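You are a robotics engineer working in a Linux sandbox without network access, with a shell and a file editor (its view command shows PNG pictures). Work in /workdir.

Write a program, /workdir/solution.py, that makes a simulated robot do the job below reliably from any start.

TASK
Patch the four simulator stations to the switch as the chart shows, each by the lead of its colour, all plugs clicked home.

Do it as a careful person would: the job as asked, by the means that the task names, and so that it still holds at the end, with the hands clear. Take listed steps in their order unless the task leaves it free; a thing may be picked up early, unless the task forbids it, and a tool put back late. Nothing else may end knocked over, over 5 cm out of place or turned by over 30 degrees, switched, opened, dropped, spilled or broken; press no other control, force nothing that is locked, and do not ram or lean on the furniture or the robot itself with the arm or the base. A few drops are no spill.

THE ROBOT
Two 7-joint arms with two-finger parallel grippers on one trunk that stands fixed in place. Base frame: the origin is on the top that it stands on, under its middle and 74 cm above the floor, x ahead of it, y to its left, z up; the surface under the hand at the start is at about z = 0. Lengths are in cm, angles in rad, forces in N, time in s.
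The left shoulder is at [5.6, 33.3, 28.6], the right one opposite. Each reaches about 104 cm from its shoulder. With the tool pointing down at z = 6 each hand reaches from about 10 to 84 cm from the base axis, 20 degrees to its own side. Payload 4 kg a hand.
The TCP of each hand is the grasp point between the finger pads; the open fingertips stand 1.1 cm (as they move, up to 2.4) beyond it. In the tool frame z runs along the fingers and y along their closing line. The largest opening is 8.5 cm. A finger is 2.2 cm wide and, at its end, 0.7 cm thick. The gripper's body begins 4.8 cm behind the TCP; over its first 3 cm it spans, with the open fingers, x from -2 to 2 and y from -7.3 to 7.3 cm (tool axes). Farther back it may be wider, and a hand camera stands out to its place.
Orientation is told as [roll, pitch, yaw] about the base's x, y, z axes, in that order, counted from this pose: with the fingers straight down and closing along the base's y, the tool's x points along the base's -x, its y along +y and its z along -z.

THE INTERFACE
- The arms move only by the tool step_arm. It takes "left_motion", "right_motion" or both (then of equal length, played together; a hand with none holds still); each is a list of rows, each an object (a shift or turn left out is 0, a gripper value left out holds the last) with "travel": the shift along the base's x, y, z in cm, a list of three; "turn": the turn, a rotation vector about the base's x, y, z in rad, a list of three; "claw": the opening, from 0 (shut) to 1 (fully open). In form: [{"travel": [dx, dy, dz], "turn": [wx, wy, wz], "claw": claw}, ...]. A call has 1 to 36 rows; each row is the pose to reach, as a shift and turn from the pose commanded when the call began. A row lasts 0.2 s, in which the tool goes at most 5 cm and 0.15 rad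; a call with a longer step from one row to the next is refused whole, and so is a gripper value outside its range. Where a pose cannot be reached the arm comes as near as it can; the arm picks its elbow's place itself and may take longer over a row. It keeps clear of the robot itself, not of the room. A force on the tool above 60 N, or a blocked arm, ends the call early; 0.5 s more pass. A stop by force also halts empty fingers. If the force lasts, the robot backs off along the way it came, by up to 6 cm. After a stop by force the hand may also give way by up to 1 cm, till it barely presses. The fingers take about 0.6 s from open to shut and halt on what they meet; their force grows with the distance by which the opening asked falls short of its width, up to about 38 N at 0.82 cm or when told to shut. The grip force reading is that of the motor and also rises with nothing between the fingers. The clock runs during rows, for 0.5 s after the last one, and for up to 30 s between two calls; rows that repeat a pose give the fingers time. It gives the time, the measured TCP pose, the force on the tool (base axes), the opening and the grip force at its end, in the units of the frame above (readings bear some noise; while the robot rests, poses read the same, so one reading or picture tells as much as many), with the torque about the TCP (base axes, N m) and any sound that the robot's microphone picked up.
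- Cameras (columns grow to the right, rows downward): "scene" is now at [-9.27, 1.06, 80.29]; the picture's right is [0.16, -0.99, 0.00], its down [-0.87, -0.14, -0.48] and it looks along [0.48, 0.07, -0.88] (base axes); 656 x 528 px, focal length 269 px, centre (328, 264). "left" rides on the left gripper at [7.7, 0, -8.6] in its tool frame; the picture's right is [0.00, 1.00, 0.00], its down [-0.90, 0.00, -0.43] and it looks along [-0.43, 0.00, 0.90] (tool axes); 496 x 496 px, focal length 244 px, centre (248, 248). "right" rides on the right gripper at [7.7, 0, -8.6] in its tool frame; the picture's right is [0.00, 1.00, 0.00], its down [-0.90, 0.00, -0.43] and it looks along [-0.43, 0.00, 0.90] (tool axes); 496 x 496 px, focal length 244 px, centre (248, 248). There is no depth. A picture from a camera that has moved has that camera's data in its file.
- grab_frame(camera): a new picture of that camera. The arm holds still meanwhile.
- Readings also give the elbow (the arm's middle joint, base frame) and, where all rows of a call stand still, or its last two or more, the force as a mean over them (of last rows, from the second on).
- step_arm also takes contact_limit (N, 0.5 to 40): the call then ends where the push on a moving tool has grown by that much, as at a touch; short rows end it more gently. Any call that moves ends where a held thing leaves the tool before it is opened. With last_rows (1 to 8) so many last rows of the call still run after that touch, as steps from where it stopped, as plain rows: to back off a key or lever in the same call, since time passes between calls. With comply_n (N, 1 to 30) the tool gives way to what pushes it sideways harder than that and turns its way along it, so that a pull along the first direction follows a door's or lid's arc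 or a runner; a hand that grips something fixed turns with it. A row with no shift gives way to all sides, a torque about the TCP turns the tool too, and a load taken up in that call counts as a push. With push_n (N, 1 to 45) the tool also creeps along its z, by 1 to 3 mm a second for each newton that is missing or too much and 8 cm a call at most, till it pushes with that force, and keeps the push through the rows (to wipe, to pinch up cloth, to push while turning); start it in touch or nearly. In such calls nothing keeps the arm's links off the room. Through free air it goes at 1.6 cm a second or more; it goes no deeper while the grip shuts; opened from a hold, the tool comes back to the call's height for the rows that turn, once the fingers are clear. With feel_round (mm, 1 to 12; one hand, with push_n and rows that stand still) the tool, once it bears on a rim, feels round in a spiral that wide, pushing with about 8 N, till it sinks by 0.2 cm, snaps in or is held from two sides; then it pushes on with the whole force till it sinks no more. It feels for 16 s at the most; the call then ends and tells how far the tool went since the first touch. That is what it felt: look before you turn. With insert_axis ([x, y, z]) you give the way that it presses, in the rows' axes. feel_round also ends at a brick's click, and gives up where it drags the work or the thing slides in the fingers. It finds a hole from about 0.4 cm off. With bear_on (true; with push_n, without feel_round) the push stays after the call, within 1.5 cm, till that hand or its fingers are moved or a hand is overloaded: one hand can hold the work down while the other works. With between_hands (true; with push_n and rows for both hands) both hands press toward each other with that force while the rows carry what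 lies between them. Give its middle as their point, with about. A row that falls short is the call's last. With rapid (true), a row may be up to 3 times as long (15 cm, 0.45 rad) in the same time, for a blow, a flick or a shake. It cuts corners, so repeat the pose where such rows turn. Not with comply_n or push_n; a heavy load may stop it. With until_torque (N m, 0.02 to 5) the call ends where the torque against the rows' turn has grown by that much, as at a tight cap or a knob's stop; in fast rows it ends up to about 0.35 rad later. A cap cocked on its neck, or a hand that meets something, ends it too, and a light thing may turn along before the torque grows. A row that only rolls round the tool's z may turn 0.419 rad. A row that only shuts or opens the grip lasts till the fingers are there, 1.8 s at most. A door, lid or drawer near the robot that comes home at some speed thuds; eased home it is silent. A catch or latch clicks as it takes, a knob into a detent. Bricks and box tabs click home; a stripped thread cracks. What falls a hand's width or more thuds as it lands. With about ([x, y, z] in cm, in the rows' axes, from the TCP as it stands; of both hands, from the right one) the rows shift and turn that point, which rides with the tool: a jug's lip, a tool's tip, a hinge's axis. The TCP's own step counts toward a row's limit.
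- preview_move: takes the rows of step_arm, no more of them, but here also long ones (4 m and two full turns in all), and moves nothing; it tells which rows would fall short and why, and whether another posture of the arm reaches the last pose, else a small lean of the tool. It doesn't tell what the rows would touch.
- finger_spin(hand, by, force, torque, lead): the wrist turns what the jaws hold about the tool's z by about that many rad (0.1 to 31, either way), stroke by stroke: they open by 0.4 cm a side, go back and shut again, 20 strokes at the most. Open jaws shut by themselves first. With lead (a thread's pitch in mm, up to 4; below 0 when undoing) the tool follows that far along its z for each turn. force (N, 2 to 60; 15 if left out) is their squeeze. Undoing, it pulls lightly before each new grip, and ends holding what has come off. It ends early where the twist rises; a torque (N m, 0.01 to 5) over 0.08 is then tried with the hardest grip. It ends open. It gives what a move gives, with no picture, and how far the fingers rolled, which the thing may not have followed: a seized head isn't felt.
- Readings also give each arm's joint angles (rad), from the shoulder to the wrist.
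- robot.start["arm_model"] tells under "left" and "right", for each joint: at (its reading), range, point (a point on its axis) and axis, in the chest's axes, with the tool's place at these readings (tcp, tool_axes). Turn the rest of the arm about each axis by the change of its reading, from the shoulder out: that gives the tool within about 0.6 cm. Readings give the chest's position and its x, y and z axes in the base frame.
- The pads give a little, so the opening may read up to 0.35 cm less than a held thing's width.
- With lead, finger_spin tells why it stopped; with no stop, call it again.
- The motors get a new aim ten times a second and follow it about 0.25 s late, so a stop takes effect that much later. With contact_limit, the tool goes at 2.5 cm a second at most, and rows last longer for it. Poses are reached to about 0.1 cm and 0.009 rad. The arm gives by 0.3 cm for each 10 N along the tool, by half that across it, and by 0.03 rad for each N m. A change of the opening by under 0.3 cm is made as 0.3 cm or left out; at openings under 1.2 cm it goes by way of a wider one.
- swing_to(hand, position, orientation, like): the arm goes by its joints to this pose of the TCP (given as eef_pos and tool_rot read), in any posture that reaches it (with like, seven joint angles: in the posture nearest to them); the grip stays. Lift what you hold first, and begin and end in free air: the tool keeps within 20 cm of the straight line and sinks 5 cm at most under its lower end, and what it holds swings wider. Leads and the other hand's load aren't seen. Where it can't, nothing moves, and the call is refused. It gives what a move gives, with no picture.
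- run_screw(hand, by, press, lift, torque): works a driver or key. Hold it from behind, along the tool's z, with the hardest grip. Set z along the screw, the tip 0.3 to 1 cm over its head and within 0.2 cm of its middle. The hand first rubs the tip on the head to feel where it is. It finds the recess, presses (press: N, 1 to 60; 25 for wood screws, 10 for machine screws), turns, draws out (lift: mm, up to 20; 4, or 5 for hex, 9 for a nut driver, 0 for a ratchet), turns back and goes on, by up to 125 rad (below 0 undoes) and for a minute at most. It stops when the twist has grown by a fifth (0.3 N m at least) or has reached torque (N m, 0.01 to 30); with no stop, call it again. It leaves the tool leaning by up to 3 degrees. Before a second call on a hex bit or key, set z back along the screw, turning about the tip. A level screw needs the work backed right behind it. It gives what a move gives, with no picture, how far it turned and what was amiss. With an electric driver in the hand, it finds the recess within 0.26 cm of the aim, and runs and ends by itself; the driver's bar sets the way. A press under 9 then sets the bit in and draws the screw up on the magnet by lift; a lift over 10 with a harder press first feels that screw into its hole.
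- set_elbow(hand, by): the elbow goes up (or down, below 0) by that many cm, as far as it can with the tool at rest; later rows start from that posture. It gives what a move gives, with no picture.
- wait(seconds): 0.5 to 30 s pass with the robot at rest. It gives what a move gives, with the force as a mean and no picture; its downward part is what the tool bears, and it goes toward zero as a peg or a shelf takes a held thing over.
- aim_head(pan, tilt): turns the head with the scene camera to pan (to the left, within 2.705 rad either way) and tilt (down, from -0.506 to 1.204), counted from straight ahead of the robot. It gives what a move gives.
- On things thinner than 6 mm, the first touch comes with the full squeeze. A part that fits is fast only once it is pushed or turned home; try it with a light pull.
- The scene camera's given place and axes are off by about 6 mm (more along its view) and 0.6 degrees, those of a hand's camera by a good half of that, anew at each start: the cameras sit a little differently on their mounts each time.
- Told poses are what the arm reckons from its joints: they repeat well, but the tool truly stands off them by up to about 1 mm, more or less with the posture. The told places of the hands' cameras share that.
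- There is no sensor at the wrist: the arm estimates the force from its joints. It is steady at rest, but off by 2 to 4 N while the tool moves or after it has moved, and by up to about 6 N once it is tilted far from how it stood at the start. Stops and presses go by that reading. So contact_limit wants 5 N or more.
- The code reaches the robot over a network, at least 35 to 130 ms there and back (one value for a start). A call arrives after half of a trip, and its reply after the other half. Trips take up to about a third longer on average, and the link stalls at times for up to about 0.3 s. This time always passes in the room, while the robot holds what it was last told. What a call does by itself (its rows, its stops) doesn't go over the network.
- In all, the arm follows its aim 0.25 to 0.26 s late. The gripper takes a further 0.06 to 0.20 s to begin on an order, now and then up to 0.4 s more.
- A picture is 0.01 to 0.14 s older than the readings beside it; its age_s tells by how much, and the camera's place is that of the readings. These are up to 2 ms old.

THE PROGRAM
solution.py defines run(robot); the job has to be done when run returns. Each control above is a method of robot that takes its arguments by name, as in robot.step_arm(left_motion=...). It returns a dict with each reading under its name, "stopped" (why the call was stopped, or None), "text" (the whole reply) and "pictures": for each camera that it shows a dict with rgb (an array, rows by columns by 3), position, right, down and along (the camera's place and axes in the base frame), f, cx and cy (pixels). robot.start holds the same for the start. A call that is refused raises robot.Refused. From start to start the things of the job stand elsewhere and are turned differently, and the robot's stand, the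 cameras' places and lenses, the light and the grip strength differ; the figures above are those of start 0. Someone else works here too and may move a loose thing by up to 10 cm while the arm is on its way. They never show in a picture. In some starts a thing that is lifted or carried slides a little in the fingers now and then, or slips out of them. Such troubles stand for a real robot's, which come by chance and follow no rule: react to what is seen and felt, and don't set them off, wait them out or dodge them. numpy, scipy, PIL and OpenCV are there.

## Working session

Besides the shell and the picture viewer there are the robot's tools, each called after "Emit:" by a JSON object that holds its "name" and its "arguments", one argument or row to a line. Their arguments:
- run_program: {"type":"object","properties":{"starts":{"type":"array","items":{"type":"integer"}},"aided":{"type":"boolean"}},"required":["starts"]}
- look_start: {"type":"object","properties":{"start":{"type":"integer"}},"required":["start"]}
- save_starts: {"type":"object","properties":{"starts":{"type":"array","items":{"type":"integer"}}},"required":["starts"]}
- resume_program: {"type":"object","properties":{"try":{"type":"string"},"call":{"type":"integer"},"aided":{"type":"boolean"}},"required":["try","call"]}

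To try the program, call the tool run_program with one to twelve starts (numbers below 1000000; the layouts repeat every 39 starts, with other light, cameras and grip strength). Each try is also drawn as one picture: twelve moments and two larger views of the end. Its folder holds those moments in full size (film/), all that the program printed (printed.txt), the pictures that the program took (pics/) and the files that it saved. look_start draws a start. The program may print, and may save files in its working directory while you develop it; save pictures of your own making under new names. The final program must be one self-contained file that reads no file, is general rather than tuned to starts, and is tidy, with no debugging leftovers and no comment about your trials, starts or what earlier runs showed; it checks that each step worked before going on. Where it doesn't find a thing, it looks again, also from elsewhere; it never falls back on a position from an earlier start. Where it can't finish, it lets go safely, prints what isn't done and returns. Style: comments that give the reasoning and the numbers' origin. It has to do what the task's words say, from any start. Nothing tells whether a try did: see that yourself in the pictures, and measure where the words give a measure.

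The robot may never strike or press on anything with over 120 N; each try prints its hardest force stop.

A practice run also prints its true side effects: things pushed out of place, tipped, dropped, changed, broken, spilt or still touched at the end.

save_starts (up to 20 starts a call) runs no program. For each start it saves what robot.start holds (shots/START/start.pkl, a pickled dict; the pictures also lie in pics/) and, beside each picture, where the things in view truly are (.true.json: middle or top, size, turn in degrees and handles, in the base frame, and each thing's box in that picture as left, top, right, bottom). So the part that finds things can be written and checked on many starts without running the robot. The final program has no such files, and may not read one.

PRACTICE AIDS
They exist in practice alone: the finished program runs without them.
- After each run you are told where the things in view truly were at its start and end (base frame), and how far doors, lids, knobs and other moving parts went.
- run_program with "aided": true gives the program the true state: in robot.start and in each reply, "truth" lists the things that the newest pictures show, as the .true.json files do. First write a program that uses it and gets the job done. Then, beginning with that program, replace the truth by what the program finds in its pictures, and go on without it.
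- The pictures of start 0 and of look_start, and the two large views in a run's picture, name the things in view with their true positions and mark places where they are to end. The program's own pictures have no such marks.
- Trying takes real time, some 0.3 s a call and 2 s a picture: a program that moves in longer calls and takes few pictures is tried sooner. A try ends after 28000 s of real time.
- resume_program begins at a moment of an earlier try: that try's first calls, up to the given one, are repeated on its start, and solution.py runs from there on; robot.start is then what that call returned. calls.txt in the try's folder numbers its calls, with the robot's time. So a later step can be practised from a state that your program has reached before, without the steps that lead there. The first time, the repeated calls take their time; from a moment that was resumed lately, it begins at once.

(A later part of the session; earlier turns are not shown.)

```bash
cd /workdir; cat src/i_job.py
```

```text
# Leeways for fit_plug.  The bench fixes a flat plug's height, roll and pitch, and a tipped one's roll;
# the fingers fix nearly all; a port leaves only the depth free.
FLAT = np.array([2.0, 2.0, 0.05, 0.02, 0.01, 1.0])
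TIPPED = np.array([2.0, 2.0, 2.0, 0.02, 1.0, 1.0])
IN_HAND = np.array([0.3, 0.05, 0.03, 0.02, 0.01, 0.03])
END_ON = IN_HAND * [0.1, 1, 1, 1, 1, 1]                 # from behind, a slide along the plug can't be seen
IN_PORT = np.array([2.0, 0.1, 0.05, 0.01, 0.01, 0.01])
UNLATCHED = 0.5                 # a plug that hasn't clicked stands this much higher in its port
SQUARE_GRIP = 2 * BOOT_HALF[1] + 0.07                   # a wider opening has the boot by its edges
WIDE_GRIP = 2 * BOOT_HALF[1] - 0.025                    # a boot that sits a little askew reads wider, never narrower
DETOUR_COST = 9.0               # of laying a plug elsewhere before it is plugged in
PATIENCE = 4                    # after so many grips in vain on a plug, each further one follows a pull at its cord
QUARTER_ROLL = pose([0, 0, 0], turn(np.pi / 2 * X))

Choice = namedtuple("Choice", "cost arm plug route")
Attempt = namedtuple("Attempt", "arm lean place")


def lies_between(port, others):
    return min(others, default=port) < port < max(others, default=port)


class Patcher(Bench):
    """The job: one plug after the other from the bench into its port."""

    def __init__(self, robot):
        super().__init__(robot)
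        self.patches = {}           # colour: its two ports; the leads in the order to be patched
        self.last_seen = {}         # colour: where its loose plugs were
        self.felt = {}              # colour: a loose plug's pose, with its wide side as the fingers have felt it
        self.attempts = []          # the latest grips since a plug last went home
        self.misses = []            # the seats into which a plug would not go
        self.pulled_at = []         # where cords have been taken hold of
        self.moves = Counter()      # colour: how often its next plug has been laid elsewhere
        self.held = None            # the held plug's frame in the tool's
        self.handed_over = False    # the last step only passed the work to the other arm

    def able_arms(self):
        return [arm for arm in (self.arm, self.other(self.arm)) if arm.rail is not None]

    def open_ports(self, colour):
        return [port for port in self.patches[colour] if port not in self.filled]

    # ---- finding a lead's plugs

    def is_loose(self, plug):
        """Neither a seated plug nor one of the chart's coloured bars."""
        seated = port_points(self.rail)[list(self.filled)] + BOOT_HALF[0] * Z
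        return ((np.linalg.norm(seated - plug[:3, 3], axis=1) > 1.5).all()
                and (plug[:3, 3] - self.chart[:3, 3]) @ self.chart[:3, 2] > 1.2 + 0.1 * plug[2, 3])

    def in_port(self, colour, port, views):
        """The Sighting of a plug that would stand in the port; None if no view shows the place."""
        return fit_plug(views, colour, shifted(seat_poses(self.arm.rail, port, True)[0], UNLATCHED / 2 * Z), IN_PORT)

    def views_round(self, target):
        """Two views of a place, by the arm at work if it can get there; or none."""
        for arm in self.able_arms():
            views = self.look_at(arm, target)
            if len(views) > 1:
                self.arm = arm
                return views
        return []

    def loose_plugs(self, colour, views):
        fits = [self.in_port(colour, port, views) for port in self.open_ports(colour)]
        fits = [fit for fit in fits if fit and fit.unfilled < 0.15] + find_plugs(views, colour, self.is_open)
        return [fit.pose for fit in fits if self.is_loose(fit.pose)][:len(self.open_ports(colour))]

    def look_for(self, colour):
        """The lead's loose plugs and the views that show them; first where they were, then all round."""
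        places = ((-10, -4, 0), (-8, -20, 0), (-8, 14, 0), (3, -14, 3), (3, 6, 3), (-20, -4, 0))
        for target in [self.last_seen[colour], *placed(self.rail, places)]:
            views = self.views_round(target)
            plugs = self.loose_plugs(colour, views)
            if plugs:           # from above, a plug that its cord has tipped looks much like a flat one
                views += self.look_across(self.arm, plugs[0][:3, 3], unit(np.cross(Z, plugs[0][:3, 0] + 1e-3 * Y)))
                fits = [fit_plug(views, colour, plug) for plug in plugs]
                plugs = [fit.pose if fit and fit.unfilled < 0.25 else plug for fit, plug in zip(fits, plugs)]
                plugs = list(filter(self.is_loose, plugs))
            if plugs:
                self.last_seen[colour] = np.mean([plug[:3, 3] for plug in plugs], 0)
                return [self.settled(colour, plug, showing(views, colour, plug)) for plug in plugs], views
        return [], []

    def was_felt(self, colour, plug):
        """A released plug springs a few cm at most; but its twin lies as near as 4 cm."""
        reach = 1.5 if len(self.open_ports(colour)) == 2 else 6.0
        return colour in self.felt and np.linalg.norm(self.felt[colour][:3, 3] - plug[:3, 3]) < reach

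    def as_felt(self, colour, plug):
        """The boot's sides differ by 1 mm, which the fingers tell better than the cameras."""
        if self.was_felt(colour, plug):
            match = np.abs(self.felt[colour][:3, 1:3].T @ plug[:3, 1:3])
            if np.trace(match) < match.sum() / 2:
                return plug @ QUARTER_ROLL
        return plug

    def settled(self, colour, plug, views):
        """A plug on the bench has its wide or its narrow face down; it lies flat, or tipped by 0.2 onto its nose."""
        if plug[2, 3] > 1.5 or abs(plug[2, 0]) > 0.4:
            return self.as_felt(colour, plug)
        tipped = abs(plug[2, 0]) > 0.09
        nose = plug[:3, 0] if tipped else unit(plug[:3, 0] * [1, 1, 0])
        side, leeway = unit(np.cross(nose, Z)), TIPPED if tipped else FLAT
        faces = [(plug_pose([*plug[:2, 3], plug[2, 3] if tipped else half], nose, top), leeway[order]) for half, top, order in
                 ((BOOT_HALF[2], np.cross(side, nose), [0, 1, 2, 3, 4, 5]), (BOOT_HALF[1], side, [0, 2, 1, 3, 5, 4]))]
        if len(self.open_ports(colour)) == 2 and not self.moves[colour]:
            faces = faces[:1]           # only a cord's twist rolls a plug onto its narrow face
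        free = fit_plug(views, colour, plug, rounds=1)
        fits = [fit for guess, leeway in faces for fit in [fit_plug(views, colour, guess, leeway)] if fit]
        # The free fit always matches a little better, as it also fits the pictures' faults.
        if free and fits and min(fit.misfit for fit in fits) < free.misfit + 0.04:
            plug = min(fits, key=lambda fit: fit.misfit).pose
        return self.as_felt(colour, plug)

    def look_again(self, colour, plug, views):
        """A new picture joins the views; the plug must still be where they have it."""
        view = self.arm.picture()
        if not self.is_open(plug[None, :3, 3], view.camera[:3, 3])[0]:
            return plug
        views.append(view)
        fit = fit_plug(views, colour, plug)
        if fit is None or fit.unfilled > 0.25 or np.linalg.norm(fit.pose[:3, 3] - plug[:3, 3]) > 1.5:
            raise Setback(f"the {colour} plug is not where it was")
        return self.settled(colour, fit.pose, views)

    # ---- choosing what to do with them

    def anchor(self, colour):
        """The port that holds the lead's first plug; or None."""
        return next((port for port in self.patches[colour] if port in self.filled), None)

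    def planner(self, arm, colour):
        return RoutePlanner(self.room(arm, PARKED), arm.joints, self.misses, self.anchor(colour))

    def reluctance(self, arm, plug, lean=None):
        """The cost of doing again what has failed: the same grip, or any grip on the same plug."""
        return sum(2.5 * (attempt.arm is arm and attempt.lean == lean)
                   + 4.0 * (np.linalg.norm(attempt.place - plug[:3, 3]) < 2) for attempt in self.attempts)

    def hindrance(self, plug, plugs):
        """A plug close before the boxes has to go first, or its own cord would drag it against them."""
        depth, *depths = [(self.rail[:3, 3] - each[:3, 3]) @ self.rail[:3, 0] for each in [plug, *plugs]]
        return 12.0 * (min(depths) < min(depth, 9.5))

    def port_costs(self, colour):
        """{open port: what speaks against it}.

        A lead's near port should come first: on a way longer than half the cord, the other end
        is dragged along, even round the rail's end.  The cord's twist mostly rolls that end onto
        its side, and then the hand has to lean along the row to plug it in: so, above all, the
        last port should not lie between filled ones.
        """
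        ports = self.open_ports(colour)
        ways = np.abs(port_points(self.rail)[ports, 1] - self.last_seen[colour][1])
        costs = np.array([0.2 * way + 1.5 * max(way - 22, 0) + 40.0 * lies_between(last, [*self.filled, port])
                          for port, last, way in zip(ports, ports[::-1], ways)])
        return dict(zip(ports, costs - costs.min()))

    def way_to_port(self, colour, plugs, leans=PLUGGING_LEANS, limit=np.inf):
        """The best Choice that takes one of the plugs into a port; or None."""
        options = [(2.5 * (arm is not self.arm) + self.hindrance(plug, plugs) + 0.3 * rank + self.reluctance(arm, plug, lean),
                    arm, plug, lean) for arm in self.able_arms() for plug in plugs for rank, lean in enumerate(leans)]
        ports, best = self.port_costs(colour), None
        for cost, arm, plug, lean in sorted(options, key=lambda option: option[0]):
            # No route costs much less than 2.5.
            hopeful = {port: extra for port, extra in ports.items() if cost + extra + 2.5 < limit}
            doubt = 0.0 if self.was_felt(colour, plug) or len(ports) == 2 else 2.0
            route = hopeful and self.planner(arm, colour).to_port(plug, lean, hopeful, doubt)
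            if route and cost + route.cost < limit:
                best, limit = Choice(cost + route.cost, arm, plug, route), cost + route.cost
        return best

    def open_bench(self):
        """Places before the boxes, clear of the robot's own foot."""
        places = placed(self.rail, list(product(np.arange(-8, -30, -3.5), np.arange(RAIL_RIGHT - 2, RAIL_LEFT + 1, 3.5), [0])))
        return places[places[:, 0] > 12]

    def free_spots(self, colour, plug, plugs, views):
        """Places and directions to lay a plug down in, the best first.

        A bent cord flings a released plug round, so it should trail straight behind it.
        """
        angles = np.arange(16) * np.pi / 8
        spots = plug_pose(self.open_bench()[:, None] + BOOT_HALF[2] * Z,
                          np.c_[np.cos(angles), np.sin(angles), 0 * angles], Z).reshape(-1, 4, 4)
        outline = np.array([(x, y, -0.4) for x in np.arange(-3, 3.1, 0.75) for y in np.arange(-2.25, 2.3, 0.75)])
        points = outline @ np.swapaxes(spots[:, :3, :3], 1, 2) + spots[:, None, :3, 3]
        taken, seen = other_leads_at(views, colour, points)
        pull = (spots[:, :3, 3] - (plug[:3, 3] - 10 * plug[:3, 0]))[:, :2]
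        bend = np.arccos(np.clip((unit(pull) * spots[:, :2, 0]).sum(1), -1, 1))
        shift = np.linalg.norm(spots[:, :2, 3] - plug[:2, 3], axis=1)
        tried = sum(np.linalg.norm(spots[:, :3, 3] - attempt.place, axis=1) < 6 for attempt in self.attempts)
        costs = (6.0 * taken.any(1) + 2.0 * (~seen).mean(1) + 5 * bend + 0.15 * shift + 0.5 * tried
                 + 0.5 * np.maximum(10 - np.linalg.norm(pull, axis=1), 0))
        usable = (gap_to_boxes(self.rail, points).min(1) > 2.5) & (shift > 4)       # off the rail's base plate
        for twin, back in product(plugs, (0, 3, 6)):
            usable &= (twin is plug) | (np.linalg.norm(spots[:, :3, 3] - back * spots[:, :3, 0] - twin[:3, 3], axis=1) > 4.5)
        if self.anchor(colour) is not None:
            anchor = port_points(self.rail)[self.anchor(colour)]
            usable &= np.linalg.norm(spots[:, :3, 3] - 4 * spots[:, :3, 0] - anchor, axis=1) < TETHER - 7
        return spots[usable][np.argsort(costs[usable])]

    def way_to_spot(self, colour, plugs, views):
        """A Choice that lays a plug elsewhere, at the cost of taking it to its port from there; or None."""
        choices, hopeless = [], 2 * AWKWARD_COST
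        for arm, plug in sorted(product(self.able_arms(), plugs),
                                key=lambda pair: self.reluctance(*pair) + self.hindrance(pair[1], plugs)):
            planner = self.planner(arm, colour)
            leans = sorted(CARRYING_LEANS, key=lambda lean: self.reluctance(arm, plug, lean))
            lifts = list(islice(((lean, *lift) for lean in leans for lift in [planner.lift(plug, lean)] if lift), 3))
            routes = (next(filter(None, (planner.to_spot(frame, chains, lean, spot) for lean, frame, chains in lifts)), None)
                      for spot in self.free_spots(colour, plug, plugs, views)[:150 if lifts else 0])
            for route in islice(filter(None, routes), 20):
                lying = route.goal @ np.linalg.inv(route.frame) @ plug
                onward = self.way_to_port(colour, [lying], PLUGGING_LEANS[:7] if choices else PLUGGING_LEANS, hopeless)
                choices.append(Choice((onward.cost if onward else hopeless) + self.hindrance(plug, plugs), arm, plug, route))
                if onward and not onward.route.awkward:
                    return choices[-1]
        return min(choices, key=lambda choice: choice.cost, default=None)

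    # ---- handling a plug

    def can_carry(self, grasp, route):
        """The robot's own verdict on the way from the grasp to the route's goal."""
        above, goal = raised(grasp, route.frame), grasp_pose(route.goal, route.lean)
        ending = [raised(goal, route.goal), goal] if route.port is None else list(docking_way(goal, route.run_in))
        return self.arm.can_follow([grasp, above] + carry(above, ending[0], route.way) + ending[1:])

    def grip(self, colour, plug, route, views):
        """Come down over the plug, looking twice on the way, and close on it; gives the grip's frame."""
        arm, grasp = self.arm, grasp_pose(route.frame, route.lean)
        views = showing(views, colour, plug)
        self.park(self.other(arm))
        self.travel(arm, route.posture, raised(grasp, route.frame))
        if not self.can_carry(grasp, route):
            raise Setback(f"the {arm.side} arm can't follow the route for the {colour} plug")
        plug = self.look_again(colour, plug, views)
        arm.move([shifted(grasp_pose(followed(route.frame, plug), route.lean), 2.2 * Z)], contact_limit=SNAG_FORCE)
        frame = followed(route.frame, self.look_again(colour, plug, views))
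        grasp = grasp_pose(frame, route.lean)
        if arm.feels_something([shifted(grasp, 1.5 * Z), grasp], 10) and arm.tool[2, 3] > grasp[2, 3] + 0.55:
< truncated lines 246-326 >
...p.hypot(*offset[:2]) < NOSE_LENGTH - 0.25
        if not found and offset[2] < NOSE_LENGTH - 0.1:
            # With its nose caught in the port's mouth, the plug pivots between the fingers as the
            # hand gives way.  The hand stands it upright again by going back over the port.
            top = route.goal[:3, 2]
            arm.feels_something([shifted(arm.tool, -(offset @ top) * top)], 8, pace=0.05)
            arm.feels_something([shifted(arm.tool, (UNLATCHED - 0.2 - offset[2]) * Z)], 8, pace=0.05)
            found = arm.latches > latches or self.off_seat(colour, route)[2] < UNLATCHED + 0.25
        if not found:
            arm.move([shifted(arm.tool, (NOSE_LENGTH + 0.7 - min(offset[2], NOSE_LENGTH)) * Z)], contact_limit=SNAG_FORCE)
        return found

    def sweep_port(self, route):
        """The nose may have ridden over a cord on the port: it skims the box from the front and shoves that cord behind."""
        skimming = shifted(route.goal @ np.linalg.inv(self.held), (NOSE_LENGTH + 0.08) * Z)
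        front = shifted(skimming, (0.6 - BOX_FRONT) * X)
        self.arm.move([shifted(front, 0.7 * Z), front], contact_limit=SNAG_FORCE)
        if not self.arm.feels_something([shifted(skimming, 0.6 * X)], 8):
            self.arm.move([shifted(skimming, 0.1 * Z)], contact_limit=SNAG_FORCE)

    def push_home(self, colour, route):
        """Feel for the port and push till the latch clicks."""
        arm, latches = self.arm, self.arm.latches
        self.check_hold(colour)
        arm.move([docking_way(route.goal @ np.linalg.inv(self.held), route.run_in)[1]], contact_limit=SNAG_FORCE)
        if not self.finds_port(colour, route):
            self.sweep_port(route)
            if not self.finds_port(colour, route):
                raise Setback(f"the {colour} plug has missed its port")
        if arm.latches > latches:
            return
        arm.press_down(latches)
        if arm.latches <= latches and arm.is_held_sideways():
            self.push_from_behind(colour, route, latches)
        if arm.latches <= latches:
            raise Setback(f"the {colour} plug did not click home")

    def plug_in(self, colour, frame, route):
        arm, route = self.arm, self.onward_route(colour, frame, route)
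        self.misses.append(route.goal)
        arm.move([raised(arm.tool, frame)], contact_limit=SNAG_FORCE)
        self.check_hold(colour)
        front = docking_way(route.goal @ np.linalg.inv(self.held), route.run_in)[0]
        arm.move(carry(arm.tool, front, route.way), contact_limit=SNAG_FORCE)
        self.push_home(colour, route)
        self.filled[route.port], self.held = colour, None
        del self.felt[colour], self.misses[-1]
        arm.set_opening(GRIP_OPENING)
        self.back_away(arm, [-DRAW_BACK * arm.tool[:3, 2], DRAW_BACK * Z])
        self.withdraw(arm, upward=not leans_forward(route.goal))

    def let_go(self):
        """Take a held plug back the way it came, open, and withdraw."""
        arm, held, self.held = self.arm, self.held, None
        try:
            if held is not None and arm.opening > 0.9 and len(arm.trail) > 1:
                start, *rest = arm.trail
                way_back = [tool for tool in rest[::-1] if tool[2, 3] > start[2, 3] + 1.2]
                if not arm.feels_something(way_back + [shifted(start, 1.2 * Z)], SNAG_FORCE + 5):
                    arm.feels_something([start], 8)
        except Setback as setback:
            print(setback)
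        try:
            arm.set_opening(GRIP_OPENING)
            if arm.tool[2, 3] < 5:
                self.back_away(arm, [3.5 * Z, -4 * arm.tool[:3, 2], 2 * Z])
            self.withdraw(arm)
        except Setback as setback:
            print(setback)

    # ---- freeing a plug that the fingers can't get at

    def cord_holds(self, colour, line, views):
        """(cm from the loose end, frame like a plug's) to take hold of a cord by; first those near that end and clear of cords."""
        anchors = {name: self.anchor(name) for name in self.patches if name != colour}
        others = [cord_line(views, name, seat_poses(self.arm.rail, port, True)[0], self.is_open)
                  for name, port in anchors.items() if port is not None]
        holds = []
        for i in range(2, len(line) - 2):
            middle, along = line[i - 1:i + 2].mean(0), unit(line[i + 2] - line[i - 2])
            if abs(along[2]) < 0.7:
                top, near = unit(Z - along[2] * along), np.vstack([*others, line[:max(i - 4, 0)], line[i + 5:], 99 * Z])
                crowded = np.linalg.norm(near[:, None] - middle - np.arange(5)[:, None] * Z, axis=2).min() < 2.2
                tried = sum(np.linalg.norm(middle - place) < 3 for place in self.pulled_at)
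                # Deep between the pads, or by the fingertips where the cord lies on a box.
                holds += [(i + 15 * (crowded + tried) - 2 * depth, i, plug_pose(middle - depth * top, nose, top))
                          for nose in (along, -along) for depth in (1.8, -0.2)[:1 + (middle[2] > BOX_TOP)]]
        return [hold[1:] for hold in sorted(holds, key=lambda hold: hold[0])]

    def pull_goals(self, colour, line, rest, hold, views):
        """Places to draw a cord to, the best first: so far off its line that its end comes out 10 cm before the ports."""
        goals, place = self.open_bench(), hold[:3, 3] * [1, 1, 0]
        usable = goals[:, 0] < self.rail[0, 3] - 10
        if self.anchor(colour) is not None:
            usable &= np.linalg.norm(goals - port_points(self.rail)[self.anchor(colour)], axis=1) < TETHER
        goals = goals[usable]
        needed = 5 + 0.3 * rest + 0.7 * max(line[0, 0] - self.rail[0, 3] + 10, 0)
        away = np.linalg.norm(goals[:, None, :2] - line[:, :2], axis=2).min(1)
        ways = place + (goals - place)[:, None] * np.linspace(0.1, 1.1, 40)[:, None]
        crossed = other_leads_at(views, colour, ways)[0]
        for point in line[rest + 6:]:
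            crossed |= np.linalg.norm(ways - point, axis=2) < 1
        return goals[np.argsort(np.abs(away - needed) + 0.4 * np.linalg.norm(goals - place, axis=1) + 6 * crossed.any(1))][:5]

    def pull_cord(self, colour, plugs):
        """Draw the lead's loose end into the open: its cord runs through the fingers as they slide over the bench."""
        anchor, self.attempts = self.anchor(colour), self.attempts[1 - PATIENCE:]
        if not plugs and anchor is None:
            raise Setback(f"the {colour} lead was not found")
        start = plugs[len(self.pulled_at) % len(plugs)] if plugs else seat_poses(self.arm.rail, anchor, True)[0]
        middle = (start[:3, 3] + self.last_seen[colour]) / 2 + 2 * Z
        views = [view for aside in (-7, 7) for view in self.views_round(middle + aside * Y)]
        views += self.look_across(self.arm, middle - 2 * X, X)
        line = cord_line(views, colour, start, self.is_open)[::1 if plugs else -1]
        pulls = ((arm, hold, self.planner(arm, colour).pull(hold, lean, goals))
                 for rest, hold in self.cord_holds(colour, line, views)
                 for goals in [self.pull_goals(colour, line, rest, hold, views)]
                 for arm, lean in product(self.able_arms(), CARRYING_LEANS[:3]))
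        arm, hold, pull = next((option for option in pulls if option[2]), (None, None, None))
        if pull is None:
            raise Setback(f"neither arm can take the {colour} plug or its cord")
        self.arm, (posture, (above, grasp, *way)) = arm, pull
        self.pulled_at.append(hold[:3, 3])
        self.park(self.other(arm))
        self.travel(arm, posture, above)
        arm.feels_something([grasp], 10)
        arm.set_opening(0.0)
        if arm.opening < CORD_RADIUS:
            raise Setback(f"the fingers missed the {colour} cord")
        arm.set_opening(1.0)            # too narrow for a boot
        arm.feels_something(way, TUG_FORCE)
        self.last_seen[colour] = (arm.tool[:3, 3] + line[0]) / 2 * [1, 1, 0]
        self.let_go()

    # ---- the whole job

    def choose(self, colour, plugs, views):
        """The best Choice: straight to a port, or by way of another spot; or None."""
        choice = self.way_to_port(colour, plugs)
        detour = DETOUR_COST * (1 + 0.5 * self.moves[colour])
        if choice is None or choice.cost > detour + 5:
            other = self.way_to_spot(colour, plugs, views)
            if other and (choice is None or other.cost + detour < choice.cost):
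                return other
        return choice

    def advance(self, colour):
        """One step nearer: a plug goes into a port, or to a better place, or the other arm takes over."""
        plugs, views = self.look_for(colour)
        hopeful = [plug for plug in plugs
                   if sum(np.linalg.norm(attempt.place - plug[:3, 3]) < 3 for attempt in self.attempts) < PATIENCE]
        choice = self.choose(colour, plugs, views) if hopeful else None
        if choice is None:
            self.pull_cord(colour, plugs)
            return
        _, arm, plug, route = choice
        # The arm that grips should have seen the plug itself, as its own errors then cancel; it gets one chance.
        self.handed_over, self.arm = arm is not self.arm and not self.handed_over, arm
        if self.handed_over:
            return
        self.attempts.append(Attempt(arm, route.lean, plug[:3, 3]))
        frame = self.grip(colour, plug, route, views)
        if route.port is None:
            self.lay_down(colour, frame, route)
            self.moves[colour] += 1
        else:
            self.plug_in(colour, frame, route)
            self.attempts, self.moves[colour] = [], 0

    def latch_is_missing(self):
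        return sum(arm.latches for arm in self.arms) < len(self.filled)

    def reopen(self, port):
        colour = self.filled.pop(port)
        self.last_seen[colour] = port_points(self.rail)[port] * [1, 1, 0] - 8 * X
        print(f"the {colour} plug has come out of its port")

    def inspect(self):
        """A tug on a cord can unlatch its plug: every filled port is looked at, and reopened if need be."""
        heights, groups = {}, (range(SWITCH_PORTS), range(SWITCH_PORTS, len(PORT_OFFSETS)))
        for ports in sorted(groups, key=lambda ports: abs(port_points(self.rail)[ports, 1].mean() - self.arm.tool[1, 3])):
            middle, ports = port_points(self.rail)[ports].mean(0), set(ports) & set(self.filled)
            for arm in self.able_arms() if ports else ():
                views = self.look_at(arm, middle) + self.look_across(arm, middle, X)
                if views:
                    self.arm = arm
                    break
            for port in ports:
                colour, seat = self.filled[port], seat_poses(self.arm.rail, port, True)[0]
                # Other cords may hide a plug in one view; an empty port lacks the colour in all.
                shares = [unfilled_share(view, colour, seat) for view in views]
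                if min((share for share in shares if share is not None), default=0) > 0.5:
                    self.reopen(port)
                elif showing(views, colour, seat):
                    heights[port] = self.in_port(colour, port, showing(views, colour, seat)).pose[2, 3]
        if self.latch_is_missing() and heights:         # then a plug still stands in its port, a little higher
            self.reopen(max(heights, key=heights.get))

    def arrange(self, patches, views):
        """The order of the leads.

        A lead that lies on another goes before it, or it would be dragged along.  Each lead
        should keep one port outside the filled ones (see port_costs).  For the rest, the leads
        nearest the boxes go first, before other leads' arches hang over them.
        """
        grid = plane_grid(self.rail, (-30, -4), (-50, 45), 10, CORD_RADIUS)
        for colour in patches:
            seen = sum(view.sample(grid, view.colours[colour]) > COLOURED for view in views) + 1e-6
            self.last_seen[colour] = np.average(grid.reshape(-1, 3), 0, seen.ravel())
        on_top = lying_on(views, grid)

        def cost(order):
            buried = sum(on_top[later, earlier] > on_top[earlier, later] + 1 for earlier, later in combinations(order, 2))
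            enclosed = sum(all(lies_between(port, [other for earlier in order[:i] for other in patches[earlier]])
                               for port in patches[colour]) for i, colour in enumerate(order))
            return buried, enclosed, sum(i * self.last_seen[colour][0] for i, colour in enumerate(order))

        return {colour: patches[colour] for colour in min(permutations(patches), key=cost)}

    def measure(self):
        """Each arm measures the ports while they are still open; the first that can also reads the chart."""
        self.find_rail()
        for arm in self.arms:
            arm.set_opening(GRIP_OPENING)
        middle, views, patches = port_points(self.rail).mean(0), [], None
        for arm in sorted(self.arms, key=lambda arm: np.linalg.norm(arm.linkage.points[1] - middle)):
            try:
                own_views, self.arm = self.survey(arm), arm
                views += own_views
                patches = patches or self.study_chart(arm, own_views)
            except Setback as setback:
                print(setback)
        if not patches:
            raise Setback("the chart has not been read")
        for y in (-20, 18):
            views += self.views_round(placed(self.rail, [-11, y, 0]))
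        self.patches = self.arrange(patches, views)

    def patch_all(self):
        self.measure()
        steps, inspected = Counter(), False
        for _ in range(60):
            # A lead that gives trouble waits while the others have their turn.
            colour = min(filter(self.open_ports, self.patches), key=lambda name: steps[name] // 16, default=None)
            if colour is None and inspected:
                return
            try:
                if (colour is None or self.latch_is_missing()) and not inspected:
                    self.inspect()
                    inspected = True
                else:
                    steps[colour], inspected = steps[colour] + 1, False
                    self.advance(colour)
            except Setback as setback:
                print(setback)
                self.let_go()

    def stand_clear(self):
        for arm in (self.arm, self.other(self.arm)):
            try:
                self.park(arm)
            except Setback as setback:
                print(setback)


def run(robot):
    patcher = Patcher(robot)
    try:
        patcher.patch_all()
    except Setback as setback:
        print(f"Not done: no lead is patched, as {setback}.")
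    if patcher.rail is not None:
        patcher.stand_clear()
    for colour in patcher.patches:
        if patcher.open_ports(colour):
            print(f"Not done: {len(patcher.open_ports(colour))} of the {colour} lead's plugs are not in their ports.")
```

```bash
cd /workdir; sed -n 240,335p src/i_job.py
```

```text
            raise Setback(f"the {arm.side} arm can't follow the route for the {colour} plug")
        plug = self.look_again(colour, plug, views)
        arm.move([shifted(grasp_pose(followed(route.frame, plug), route.lean), 2.2 * Z)], contact_limit=SNAG_FORCE)
        frame = followed(route.frame, self.look_again(colour, plug, views))
        grasp = grasp_pose(frame, route.lean)
        if arm.feels_something([shifted(grasp, 1.5 * Z), grasp], 10) and arm.tool[2, 3] > grasp[2, 3] + 0.55:
            raise Setback(f"the fingers met something over the {colour} plug")
        too_high = (arm.tool - frame @ grip_pose(route.lean))[2, 3]
        if too_high > 0.15:             # as the fingers close in, they come off the bench and the knuckles off a box
            arm.set_opening(1.8)
            arm.feels_something([shifted(arm.tool, -min(too_high, 0.35) * Z)], 10)
        arm.set_opening(0.0)
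        if arm.opening < 0.9:
            raise Setback(f"the fingers missed the {colour} boot")
        # The fingers have centred the plug and turned it parallel to them.
        held = np.linalg.inv(arm.tool) @ frame
        nose = unit(held[:3, 0] * [1, 0, 1])
        self.held = plug_pose(held[:3, 3] * [1, 0, 1], nose, np.cross(nose, Y * np.sign(held[1, 1])))
        arm.trail = [arm.tool]
        return arm.tool @ self.held

    def check_hold(self, colour):
        """See the plug in the fingers, and follow it if it has slid a little."""
        arm, end_on = self.arm, unit(self.held[:3, 3] - CAMERA_IN_TOOL) @ self.held[:3, 0] > 0.8
        fit = arm.opening > 1.0 and fit_plug([arm.picture()], colour, arm.tool @ self.held, END_ON if end_on else IN_HAND)
        if not fit or fit.misfit > 0.45 or fit.unfilled > 0.32:
            raise Setback(f"the {colour} plug has slipped")
        self.held = np.linalg.inv(arm.tool) @ fit.pose

    def note_width(self, colour, frame):
        """The opening tells across which side the plug is held: True for the wide one."""
        wide_grip = self.arm.opening > WIDE_GRIP
        self.felt[colour] = frame if wide_grip else frame @ QUARTER_ROLL
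        return wide_grip

    def lay_down(self, colour, frame, route):
        arm, goal = self.arm, off_bench(route.goal @ np.linalg.inv(self.held))
        above = raised(arm.tool, frame)
        arm.move([above] + carry(above, raised(goal, route.goal), route.way), contact_limit=SNAG_FORCE)
        if arm.opening < 0.9:
            raise Setback(f"the {colour} plug has slipped")
        arm.feels_something([goal], 8)
        self.note_width(colour, route.goal)
        self.held, self.last_seen[colour] = None, route.goal[:3, 3]
        self.let_go()

    def onward_route(self, colour, frame, route):
        """The route is planned anew for the plug as it is held."""
        arm = self.arm
        if arm.opening > SQUARE_GRIP:       # the bench may keep a plug from turning flat between the fingers
            arm.move([shifted(arm.tool, Z)], contact_limit=SNAG_FORCE)
            frame = arm.tool @ self.held
        if not 2 * BOOT_HALF[2] - 0.12 < arm.opening < SQUARE_GRIP:
            raise Setback(f"the fingers closed to {arm.opening:.2f} cm, not squarely on the {colour} boot")
        wide_grip, costs = self.note_width(colour, frame), self.port_costs(colour)
        for port in [route.port] + [port for port in costs if port != route.port and costs[port] < 7]:
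            onward = self.planner(arm, colour).onward(arm.tool, frame, route.lean, port, wide_grip)
            if onward and onward.awkward <= route.awkward + 1 and self.can_carry(arm.tool, onward):
                return onward
        raise Setback(f"as it is held, the {colour} plug can't reach a port")

    def push_from_behind(self, colour, route, latches):
        """For a plug that stands in its port but slides in the fingers: they close on its cord and bear on the boot."""
        arm, self.held, self.last_seen[colour] = self.arm, None, route.goal[:3, 3]
        arm.set_opening(GRIP_OPENING)
        tool = route.goal @ grip_pose(route.lean)
        corner = placed(tool, [np.sign(route.lean) * FINGER_HALF_WIDTH, 0, FINGER_REACH])
        arm.move([shifted(arm.tool, 1.5 * Z)], contact_limit=SNAG_FORCE)
        arm.move([shifted(tool, route.goal[:3, 3] + (BOOT_HALF[0] + UNLATCHED + 0.4) * Z - corner)], contact_limit=SNAG_FORCE)
        arm.set_opening(0.0)
        arm.press_down(latches)

    def off_seat(self, colour, route):
        """The held plug's offset from its seat, as the camera shows it."""
        self.check_hold(colour)
        return (self.arm.tool @ self.held - route.goal)[:3, 3]

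    def finds_port(self, colour, route):
        """Feel for the port from just over it; tells whether the nose has gone in."""
        arm, latches = self.arm, self.arm.latches
        # Feeling, the hand turns with the torque on it; so it only pushes gently then, as far as the latch.
        arm.play([{"travel": [0, 0, 0]}] * 5, push_n=10, feel_round=4, insert_axis=[0, 0, -1])
        if arm.latches > latches:
            return True
        # A plug that tips over on the rim also sinks, but goes aside by more; it must not be forced.
        offset = self.off_seat(colour, route)
        found = offset[2] + 0.7 * np.hypot(*offset[:2]) < NOSE_LENGTH - 0.25
        if not found and offset[2] < NOSE_LENGTH - 0.1:
            # With its nose caught in the port's mouth, the plug pivots between the fingers as the
            # hand gives way.  The hand stands it upright again by going back over the port.
            top = route.goal[:3, 2]
            arm.feels_something([shifted(arm.tool, -(offset @ top) * top)], 8, pace=0.05)
            arm.feels_something([shifted(arm.tool, (UNLATCHED - 0.2 - offset[2]) * Z)], 8, pace=0.05)
            found = arm.latches > latches or self.off_seat(colour, route)[2] < UNLATCHED + 0.25
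        if not found:
            arm.move([shifted(arm.tool, (NOSE_LENGTH + 0.7 - min(offset[2], NOSE_LENGTH)) * Z)], contact_limit=SNAG_FORCE)
```

```bash
cd /workdir; cat src/a_head.py src/d_arm.py
```

```text
"""Patch the simulator stations to the switch as the chart shows.

The plugs lie flat and the ports face up.  A plug is therefore held with the
hand leaning back over its cord, so that a quarter turn stands it upright with
the hand leaning toward the robot, clear of the chart.  Where the plug lies so
that no arm can lean that way, it is first lifted from above, laid on a free
spot and gripped anew there.  Lengths are in cm, angles in rad, forces in N.
"""
from collections import Counter, namedtuple
from functools import cached_property
from itertools import combinations, islice, permutations, product

import cv2
import numpy as np
from scipy import ndimage
from scipy.optimize import least_squares
from scipy.spatial.transform import Rotation

X, Y, Z = np.eye(3)
TOOL_DOWN = np.diag([-1.0, 1.0, -1.0])      # tool axes at roll = pitch = yaw = 0

# The plug, measured in close pictures.  Its frame sits in the middle of the
# coloured boot: x toward the nose, y across the fingers, z out of the top face.
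BOOT_HALF = np.array([1.2, 0.70, 0.65])
NOSE_LENGTH = 1.3
RELIEF_LENGTH = 1.1                         # the cone between boot and cord
CORD_RADIUS, CORD_LENGTH = 0.18, 44
TETHER = CORD_LENGTH - 7                    # less the bends at its ends
ARCH_REACH, ARCH_HEIGHT = 10.0, 22.0        # a patched lead's arch sags this far before the ports, and stands this high

# The boxes on the rail, triangulated with the hand cameras.  The rail's frame lies
# on the bench under the switch's last port: x toward the chart, y along the row.
BOX_TOP = 6.24
BOX_FRONT, BOX_BACK = 2.3, 4.9              # from the row of ports
SWITCH_PITCH, STATION_PITCH, SWITCH_TO_STATION = 3.4, 5.6, 7.2
SWITCH_PORTS, STATIONS = 5, 4
PORT_OFFSETS = np.r_[SWITCH_PITCH * np.arange(SWITCH_PORTS)[::-1],
                     -SWITCH_TO_STATION - STATION_PITCH * np.arange(STATIONS)]
RAIL_LEFT, RAIL_RIGHT = PORT_OFFSETS[0] + 2.0, PORT_OFFSETS[-1] - 2.7
CHART_SLOPE, CHART_HEIGHT = 0.586, 26.5     # the chart leans back by 30 degrees
WALL_BEHIND = 28.0                          # the wall begins behind the chart's rear foot

# The finger, from the robot's description.
FINGER_REACH, FINGER_HALF_WIDTH, FULL_OPENING = 2.4, 1.1, 8.5
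GRIP_OPENING = 2.4                          # 5 mm of play on each side of the boot
TIP_GAP = 0.33                              # the fingers pass over a cord without pressing it


class Setback(Exception):
    """A step did not work out; the caller lets go, looks again and retries."""


class Touch(Setback):
    """A guarded move has met something."""


def unit(v):
    return v / np.linalg.norm(v, axis=-1, keepdims=True)


def turn(vector):
    return Rotation.from_rotvec(vector).as_matrix()


def turn_between(a, b):
    """Rotation vector (base axes) that takes the axes of a into those of b."""
    return Rotation.from_matrix(b[..., :3, :3] @ np.swapaxes(a[..., :3, :3], -1, -2)).as_rotvec()


def pose(position, axes):
    """4 x 4 pose(s) from position(s) and 3 x 3 axes."""
    position, axes = np.asarray(position, float), np.asarray(axes, float)
    out = np.zeros(np.broadcast_shapes(position.shape[:-1], axes.shape[:-2]) + (4, 4))
    out[..., :3, :3], out[..., :3, 3], out[..., 3, 3] = axes, position, 1.0
    return out


def shifted(poses, by):
    return pose(poses[..., :3, 3] + by, poses[..., :3, :3])


def placed(frame, points):
    """Points given in a frame, in the base's axes."""
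    return np.asarray(points, float) @ frame[:3, :3].T + frame[:3, 3]


def nudged(frame, change):
    """A pose shifted and turned in its own axes by six numbers."""
    return frame @ pose(change[:3], turn(change[3:]))


def blend(a, b, share):
    """The pose a given share of the way from a to b, straight and turning evenly."""
    position = a[..., :3, 3] + share * (b[..., :3, 3] - a[..., :3, 3])
    return pose(position, turn(share * turn_between(a, b)) @ a[..., :3, :3])


def steps_between(a, b, shift, angle):
    far = np.linalg.norm(b[..., :3, 3] - a[..., :3, 3], axis=-1).max()
    wide = np.linalg.norm(turn_between(a, b), axis=-1).max()
    return max(1, int(np.ceil(max(far / shift, wide / angle))))


def plug_pose(position, nose, top):
    nose, top = np.broadcast_arrays(np.asarray(nose, float), np.asarray(top, float))
    return pose(position, np.stack([nose, np.cross(top, nose), top], -1))


def grip_pose(lean):
    """The tool's pose in the plug's frame; lean is the angle between fingers and plug.

    The fingers' low corner stays TIP_GAP above the face the plug lies on.  Their
    front corner stays 0.35 behind the boot's front, which ends on the box, unless
    that would take them off the boot: such a steep grip only serves for carrying.
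    The camera is on the nose's side; a lean below 0 has it on the cord's side.
    """
    sine, cosine = abs(np.sin(lean)), np.cos(lean)
    along, camera_side = np.array([cosine, 0.0, -sine]), np.sign(lean) * np.array([sine, 0.0, cosine])
    tip = np.array([max(BOOT_HALF[0] - 0.35 - FINGER_HALF_WIDTH * sine, 0.0), 0.0,
                    TIP_GAP - BOOT_HALF[2] + FINGER_HALF_WIDTH * abs(cosine)])
    return pose(tip - FINGER_REACH * along, np.c_[camera_side, np.cross(along, camera_side), along])

# ---------------------------------------------------------------- driving an arm

CAMERA_IN_TOOL = np.array([7.7, 0.0, -8.6])
PARKED = np.array([-1.6, 0.45, -1.0, 1.5, 0.4, 1.4, 2.3])   # elbow out, hand high beside the rail
SNAG_FORCE = 15                 # well over the force reading's drift, and harmless to a cord
TUG_FORCE = 11                  # a cord pulled harder than this can unlatch its plug


class View:
    """A picture and the pose of its camera; a hand's picture also knows the hand's pose and opening."""

    def __init__(self, picture, mount=np.eye(4), tool=None, opening=None):
        axes = np.c_[picture["right"], picture["down"], picture["along"]]
        self.rgb = np.ascontiguousarray(picture["rgb"], np.uint8)
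        self.told = pose(picture["position"], Rotation.from_matrix(axes).as_matrix())
        self.camera = self.told @ mount
        self.focal = picture["f"]
        self.centre = np.array([picture["cx"], picture["cy"]]) - 0.5
        self.tool, self.opening = tool, opening

    def project(self, points, camera=None):
        camera = self.camera if camera is None else camera
        local = (points - camera[:3, 3]) @ camera[:3, :3]
        return self.centre + self.focal * local[..., :2] / np.maximum(local[..., 2:], 0.1)

    def rays(self, pixels):
        local = (np.asarray(pixels) - self.centre) / self.focal
        return unit(local @ self.camera[:3, :2].T + self.camera[:3, 2])

    def at_height(self, pixels, z):
        rays = self.rays(pixels)
        return self.camera[:3, 3] + rays * (z - self.camera[2, 3]) / np.minimum(rays[..., 2:], -1e-3)

    def scale_at(self, point):
        """Pixels to the cm."""
        return self.focal / max((point - self.camera[:3, 3]) @ self.camera[:3, 2], 0.1)

    def sample(self, points, image=None):
        """The picture's values at a grid of points; 0 outside it."""
        pixels = np.clip(self.project(points), -9, 2000).astype(np.float32)
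        return cv2.remap(self.rgb if image is None else image, pixels[..., 0], pixels[..., 1], cv2.INTER_LINEAR)

    @cached_property
    def colours(self):
        return colour_strengths(self.rgb)

    @cached_property
    def unhidden(self):
        """1 where the camera's own hand can't be in the way."""
        mask = np.ones(self.rgb.shape[:2], np.uint8)
        if self.tool is not None:
            gap = self.opening / 2
            tip = FINGER_REACH - 1.3 * (self.opening / FULL_OPENING) ** 2
            # Finger, its joint, the links and the palm, as boxes (low and high corner) in the tool's frame.
            boxes = [((-1.2, gap, -2.5), (1.2, gap + 1.2, tip + 0.1)),
                     ((-1.4, gap + 0.1, -4.0), (1.5, gap + 3.2, tip - 4.1)),
                     ((-2.0, 0.6, -8.0), (2.0, 7.3, tip - 6.0))]
            for low, high in boxes + [((-2.2, -2.0, -8.0), (2.2, 2.0, -5.5))]:
                for side in (1, -1):
                    corners = np.array(list(product(*zip(low, high)))) * [1, side, 1]
                    pixels = self.project(placed(self.tool, corners))
                    cv2.fillConvexPoly(mask, cv2.convexHull(np.clip(pixels, -3000, 3000).astype(np.int32)), 0)
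        return mask


class Arm:
    """One arm: its latest readings and its moves."""

    def __init__(self, robot, side):
        self.robot, self.side = robot, side
        self.linkage = Linkage(robot.start["arm_model"][side], np.array(robot.start["chest position"]))
        self.mount = np.eye(4)      # the camera's true pose in the frame of its told one
        self.rail = None            # the rail as this arm has measured it
        self.parked = False
        self.trail = []             # the poses that its rows have passed
        self.latches = 0            # snaps heard during its calls, less pops: a latch takes with one and lets go with the other
        self.read(robot.start)

    def read(self, reply):
        axes = Rotation.from_euler("xyz", reply[self.side + "_tool_rot"]).as_matrix() @ TOOL_DOWN
        self.tool = pose(reply[self.side + "_eef_pos"], axes)
        self.joints = np.array(reply[self.side + "_joint angles"])
        self.opening = reply[self.side + "_gripper_width"]
        self.force = np.array(reply[self.side + "_force"])
        return self.listen(reply)

    def listen(self, reply):
        self.latches += sum(line.count("snap") - line.count("pop")
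                            for line in reply["text"].splitlines() if line.startswith("heard"))
        return reply

    def play(self, rows, **options):
        try:
            return self.read(self.robot.step_arm(**{self.side + "_motion": rows}, **options))
        except self.robot.Refused as refusal:
            raise Setback(f"a move was refused: {refusal}") from None

    def rows_through(self, waypoints, pace):
        """Poses for successive rows, gathering and losing speed gently.

        A row goes up to 3.2 cm and 0.12 rad.  No joint turns by over 0.17 rad in one:
        at about 0.21 it lags, and the elbow leaves the way that was checked.
        """
        way, lengths, q = [self.tool], [], self.joints[None]
        for start, end in zip([self.tool, *waypoints], waypoints):
            count = steps_between(start, end, 3.2, 0.12)
            for k in range(1, count + 1):
                last, goal = way[-1], blend(start, end, k / count)
                change = self.linkage.step(q, goal, 1e-3)[0] - self.linkage.step(q, last, 1e-3)[0]
                q = q + self.linkage.step(q, goal, 1e-3)[0]
                way.append(goal)
                lengths.append(max(np.linalg.norm(goal[:3, 3] - last[:3, 3]) / 3.2, np.abs(change).max() / 0.17,
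                                   np.linalg.norm(turn_between(last, goal)) / 0.12, 1e-6))
        marks = np.r_[0, np.cumsum(lengths)]
        count = int(np.ceil(marks[-1] / pace)) + (2 if marks[-1] > 0.3 * pace else 0)
        speeds = np.minimum(np.minimum(np.arange(count) + 1, count - np.arange(count)), 3)
        poses = []
        for done in np.cumsum(speeds) / speeds.sum() * marks[-1]:
            leg = min(np.searchsorted(marks, done) - 1, len(lengths) - 1)
            poses.append(blend(way[leg], way[leg + 1], (done - marks[leg]) / lengths[leg]))
        return np.array(poses)

    def rows_to(self, poses):
        """Rows count from the present pose; past half a turn, they go on the same way round."""
        rows, turned = [], np.zeros(3)
        for goal in poses:
            short = turn_between(self.tool, goal)
            turned = min(short, short - 2 * np.pi * unit(short + 1e-9), key=lambda each: np.linalg.norm(each - turned))
            rows.append({"travel": list(goal[:3, 3] - self.tool[:3, 3]), "turn": list(turned)})
        return rows

    def can_follow(self, waypoints):
        """The robot's own verdict on a way."""
        poses = [blend(a, b, share) for a, b in zip([self.tool, *waypoints], waypoints) for share in (0.5, 1.0)]
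        try:
            return "fall short" not in self.robot.preview_move(**{self.side + "_motion": self.rows_to(poses)})["text"]
        except self.robot.Refused:
            return False

    def move(self, waypoints, pace=1.0, **options):
        """Straight ways through the waypoints.  Raises Touch where a contact_limit ends the move."""
        self.parked = False
        poses, opening = self.rows_through(waypoints, pace), self.opening
        while len(poses):
            part = poses[:24]                           # under half a turn a call
            stopped = self.play(self.rows_to(part), **options)["stopped"]
            misses = (np.linalg.norm(part[:, :3, 3] - self.tool[:3, 3], axis=1)
                      + 10 * np.linalg.norm(turn_between(part, self.tool), axis=1))
            done = misses.argmin() + 1 if stopped else len(part)
            self.trail += list(poses[:done])
            poses = poses[done:]
            if stopped and "left the tool" in stopped and self.opening > opening - 0.1:
                continue                                # the fingers still hold: it was a cord that they had brushed
            if stopped:
                raise (Touch if "as was asked" in stopped else Setback)(f"the {self.side} arm was {stopped}")
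            if not self.is_at(part[-1], 0.8, 0.08):
                raise Setback(f"the {self.side} arm fell short of its way")

    def feels_something(self, waypoints, force, pace=1.0):
        """Move till the end, or till the force has grown by so much; tells which."""
        try:
            self.move(waypoints, pace, contact_limit=force)
        except Touch:
            return True
        return False

    def press_down(self, latches):
        """Push straight down till more than so many latches have taken, with 45 N at most; then ease off.

        The arm gives like a spring of 15 to 30 N a cm, and rows count from the
        pose asked: so it goes in short steps, and takes back what it didn't sink.
        """
        height, step = self.tool[2, 3], 0.25
        for _ in range(20):
            if self.latches > latches or self.force[2] > 45:
                break
            stopped = self.play([{"travel": [0, 0, -step]}] * 2)["stopped"]
            height = self.tool[2, 3] if stopped else height - step
        self.play([{"travel": [0, 0, self.tool[2, 3] - height]}] * 2)

    def is_held_sideways(self):
        """The tool follows nearly all of a small sideways wiggle, unless what it holds stands in a hole."""
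        stroke, relief, ends = 0.8 * self.tool[:3, 1], np.clip(self.force[2] / 20, 0, 0.5) * Z, []
        for travel in (relief + stroke / 2, -stroke, stroke / 2):
            self.play([{"travel": list(travel)}] * 2)
            ends.append(self.tool[:3, 3])
        return (ends[0] - ends[1]) @ stroke < 0.45 * stroke @ stroke

    def is_at(self, goal, distance, angle):
        return (np.linalg.norm(goal[:3, 3] - self.tool[:3, 3]) < distance
                and np.linalg.norm(turn_between(self.tool, goal)) < angle)

    def set_opening(self, opening):
        self.play([{"claw": opening / FULL_OPENING}])

    def swing(self, postures, goal=None):
        """By the joints through the postures, in pieces short enough to stay on the way that was checked.

        Tells whether the robot has made all the pieces; it may know of no way for one.
        """
        self.parked = False
        start = self.joints
        for i, posture in enumerate(postures):
            count = int(np.abs(posture - start)[:6].max() / 1.0) + 1
            for k in range(1, count + 1):
                like = start + (posture - start) * k / count
                last = goal is not None and i == len(postures) - 1 and k == count
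                target = goal if last else self.linkage.forward(like[None])[0][0]
                angles = Rotation.from_matrix(target[:3, :3] @ TOOL_DOWN).as_euler("xyz")
                try:
                    reply = self.read(self.robot.swing_to(hand=self.side, position=list(target[:3, 3]),
                                                          orientation=list(angles), like=list(like)))
                except self.robot.Refused:
                    return False
                if reply["stopped"]:
                    raise Setback(f"the {self.side} arm was stopped: {reply['stopped']}")
            start = posture
        return True

    def picture(self):
        reply = self.listen(self.robot.grab_frame(camera=self.side))
        return View(reply["pictures"][self.side], self.mount, self.tool, self.opening)


def eye_of(tools):
    return tools[..., :3, :3] @ CAMERA_IN_TOOL + tools[..., :3, 3]


def viewing_pose(target, distance, heading, tilt=(0.0, 0.0)):
    """A tool pose whose camera has the target 14 degrees off the fingers' line, where they never hide it."""
    axes = turn(np.r_[tilt, 0.0]) @ turn(heading * Z) @ TOOL_DOWN
    return pose(target - axes @ (CAMERA_IN_TOOL + distance * np.array([-0.24, 0.0, 0.97])), axes)
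```

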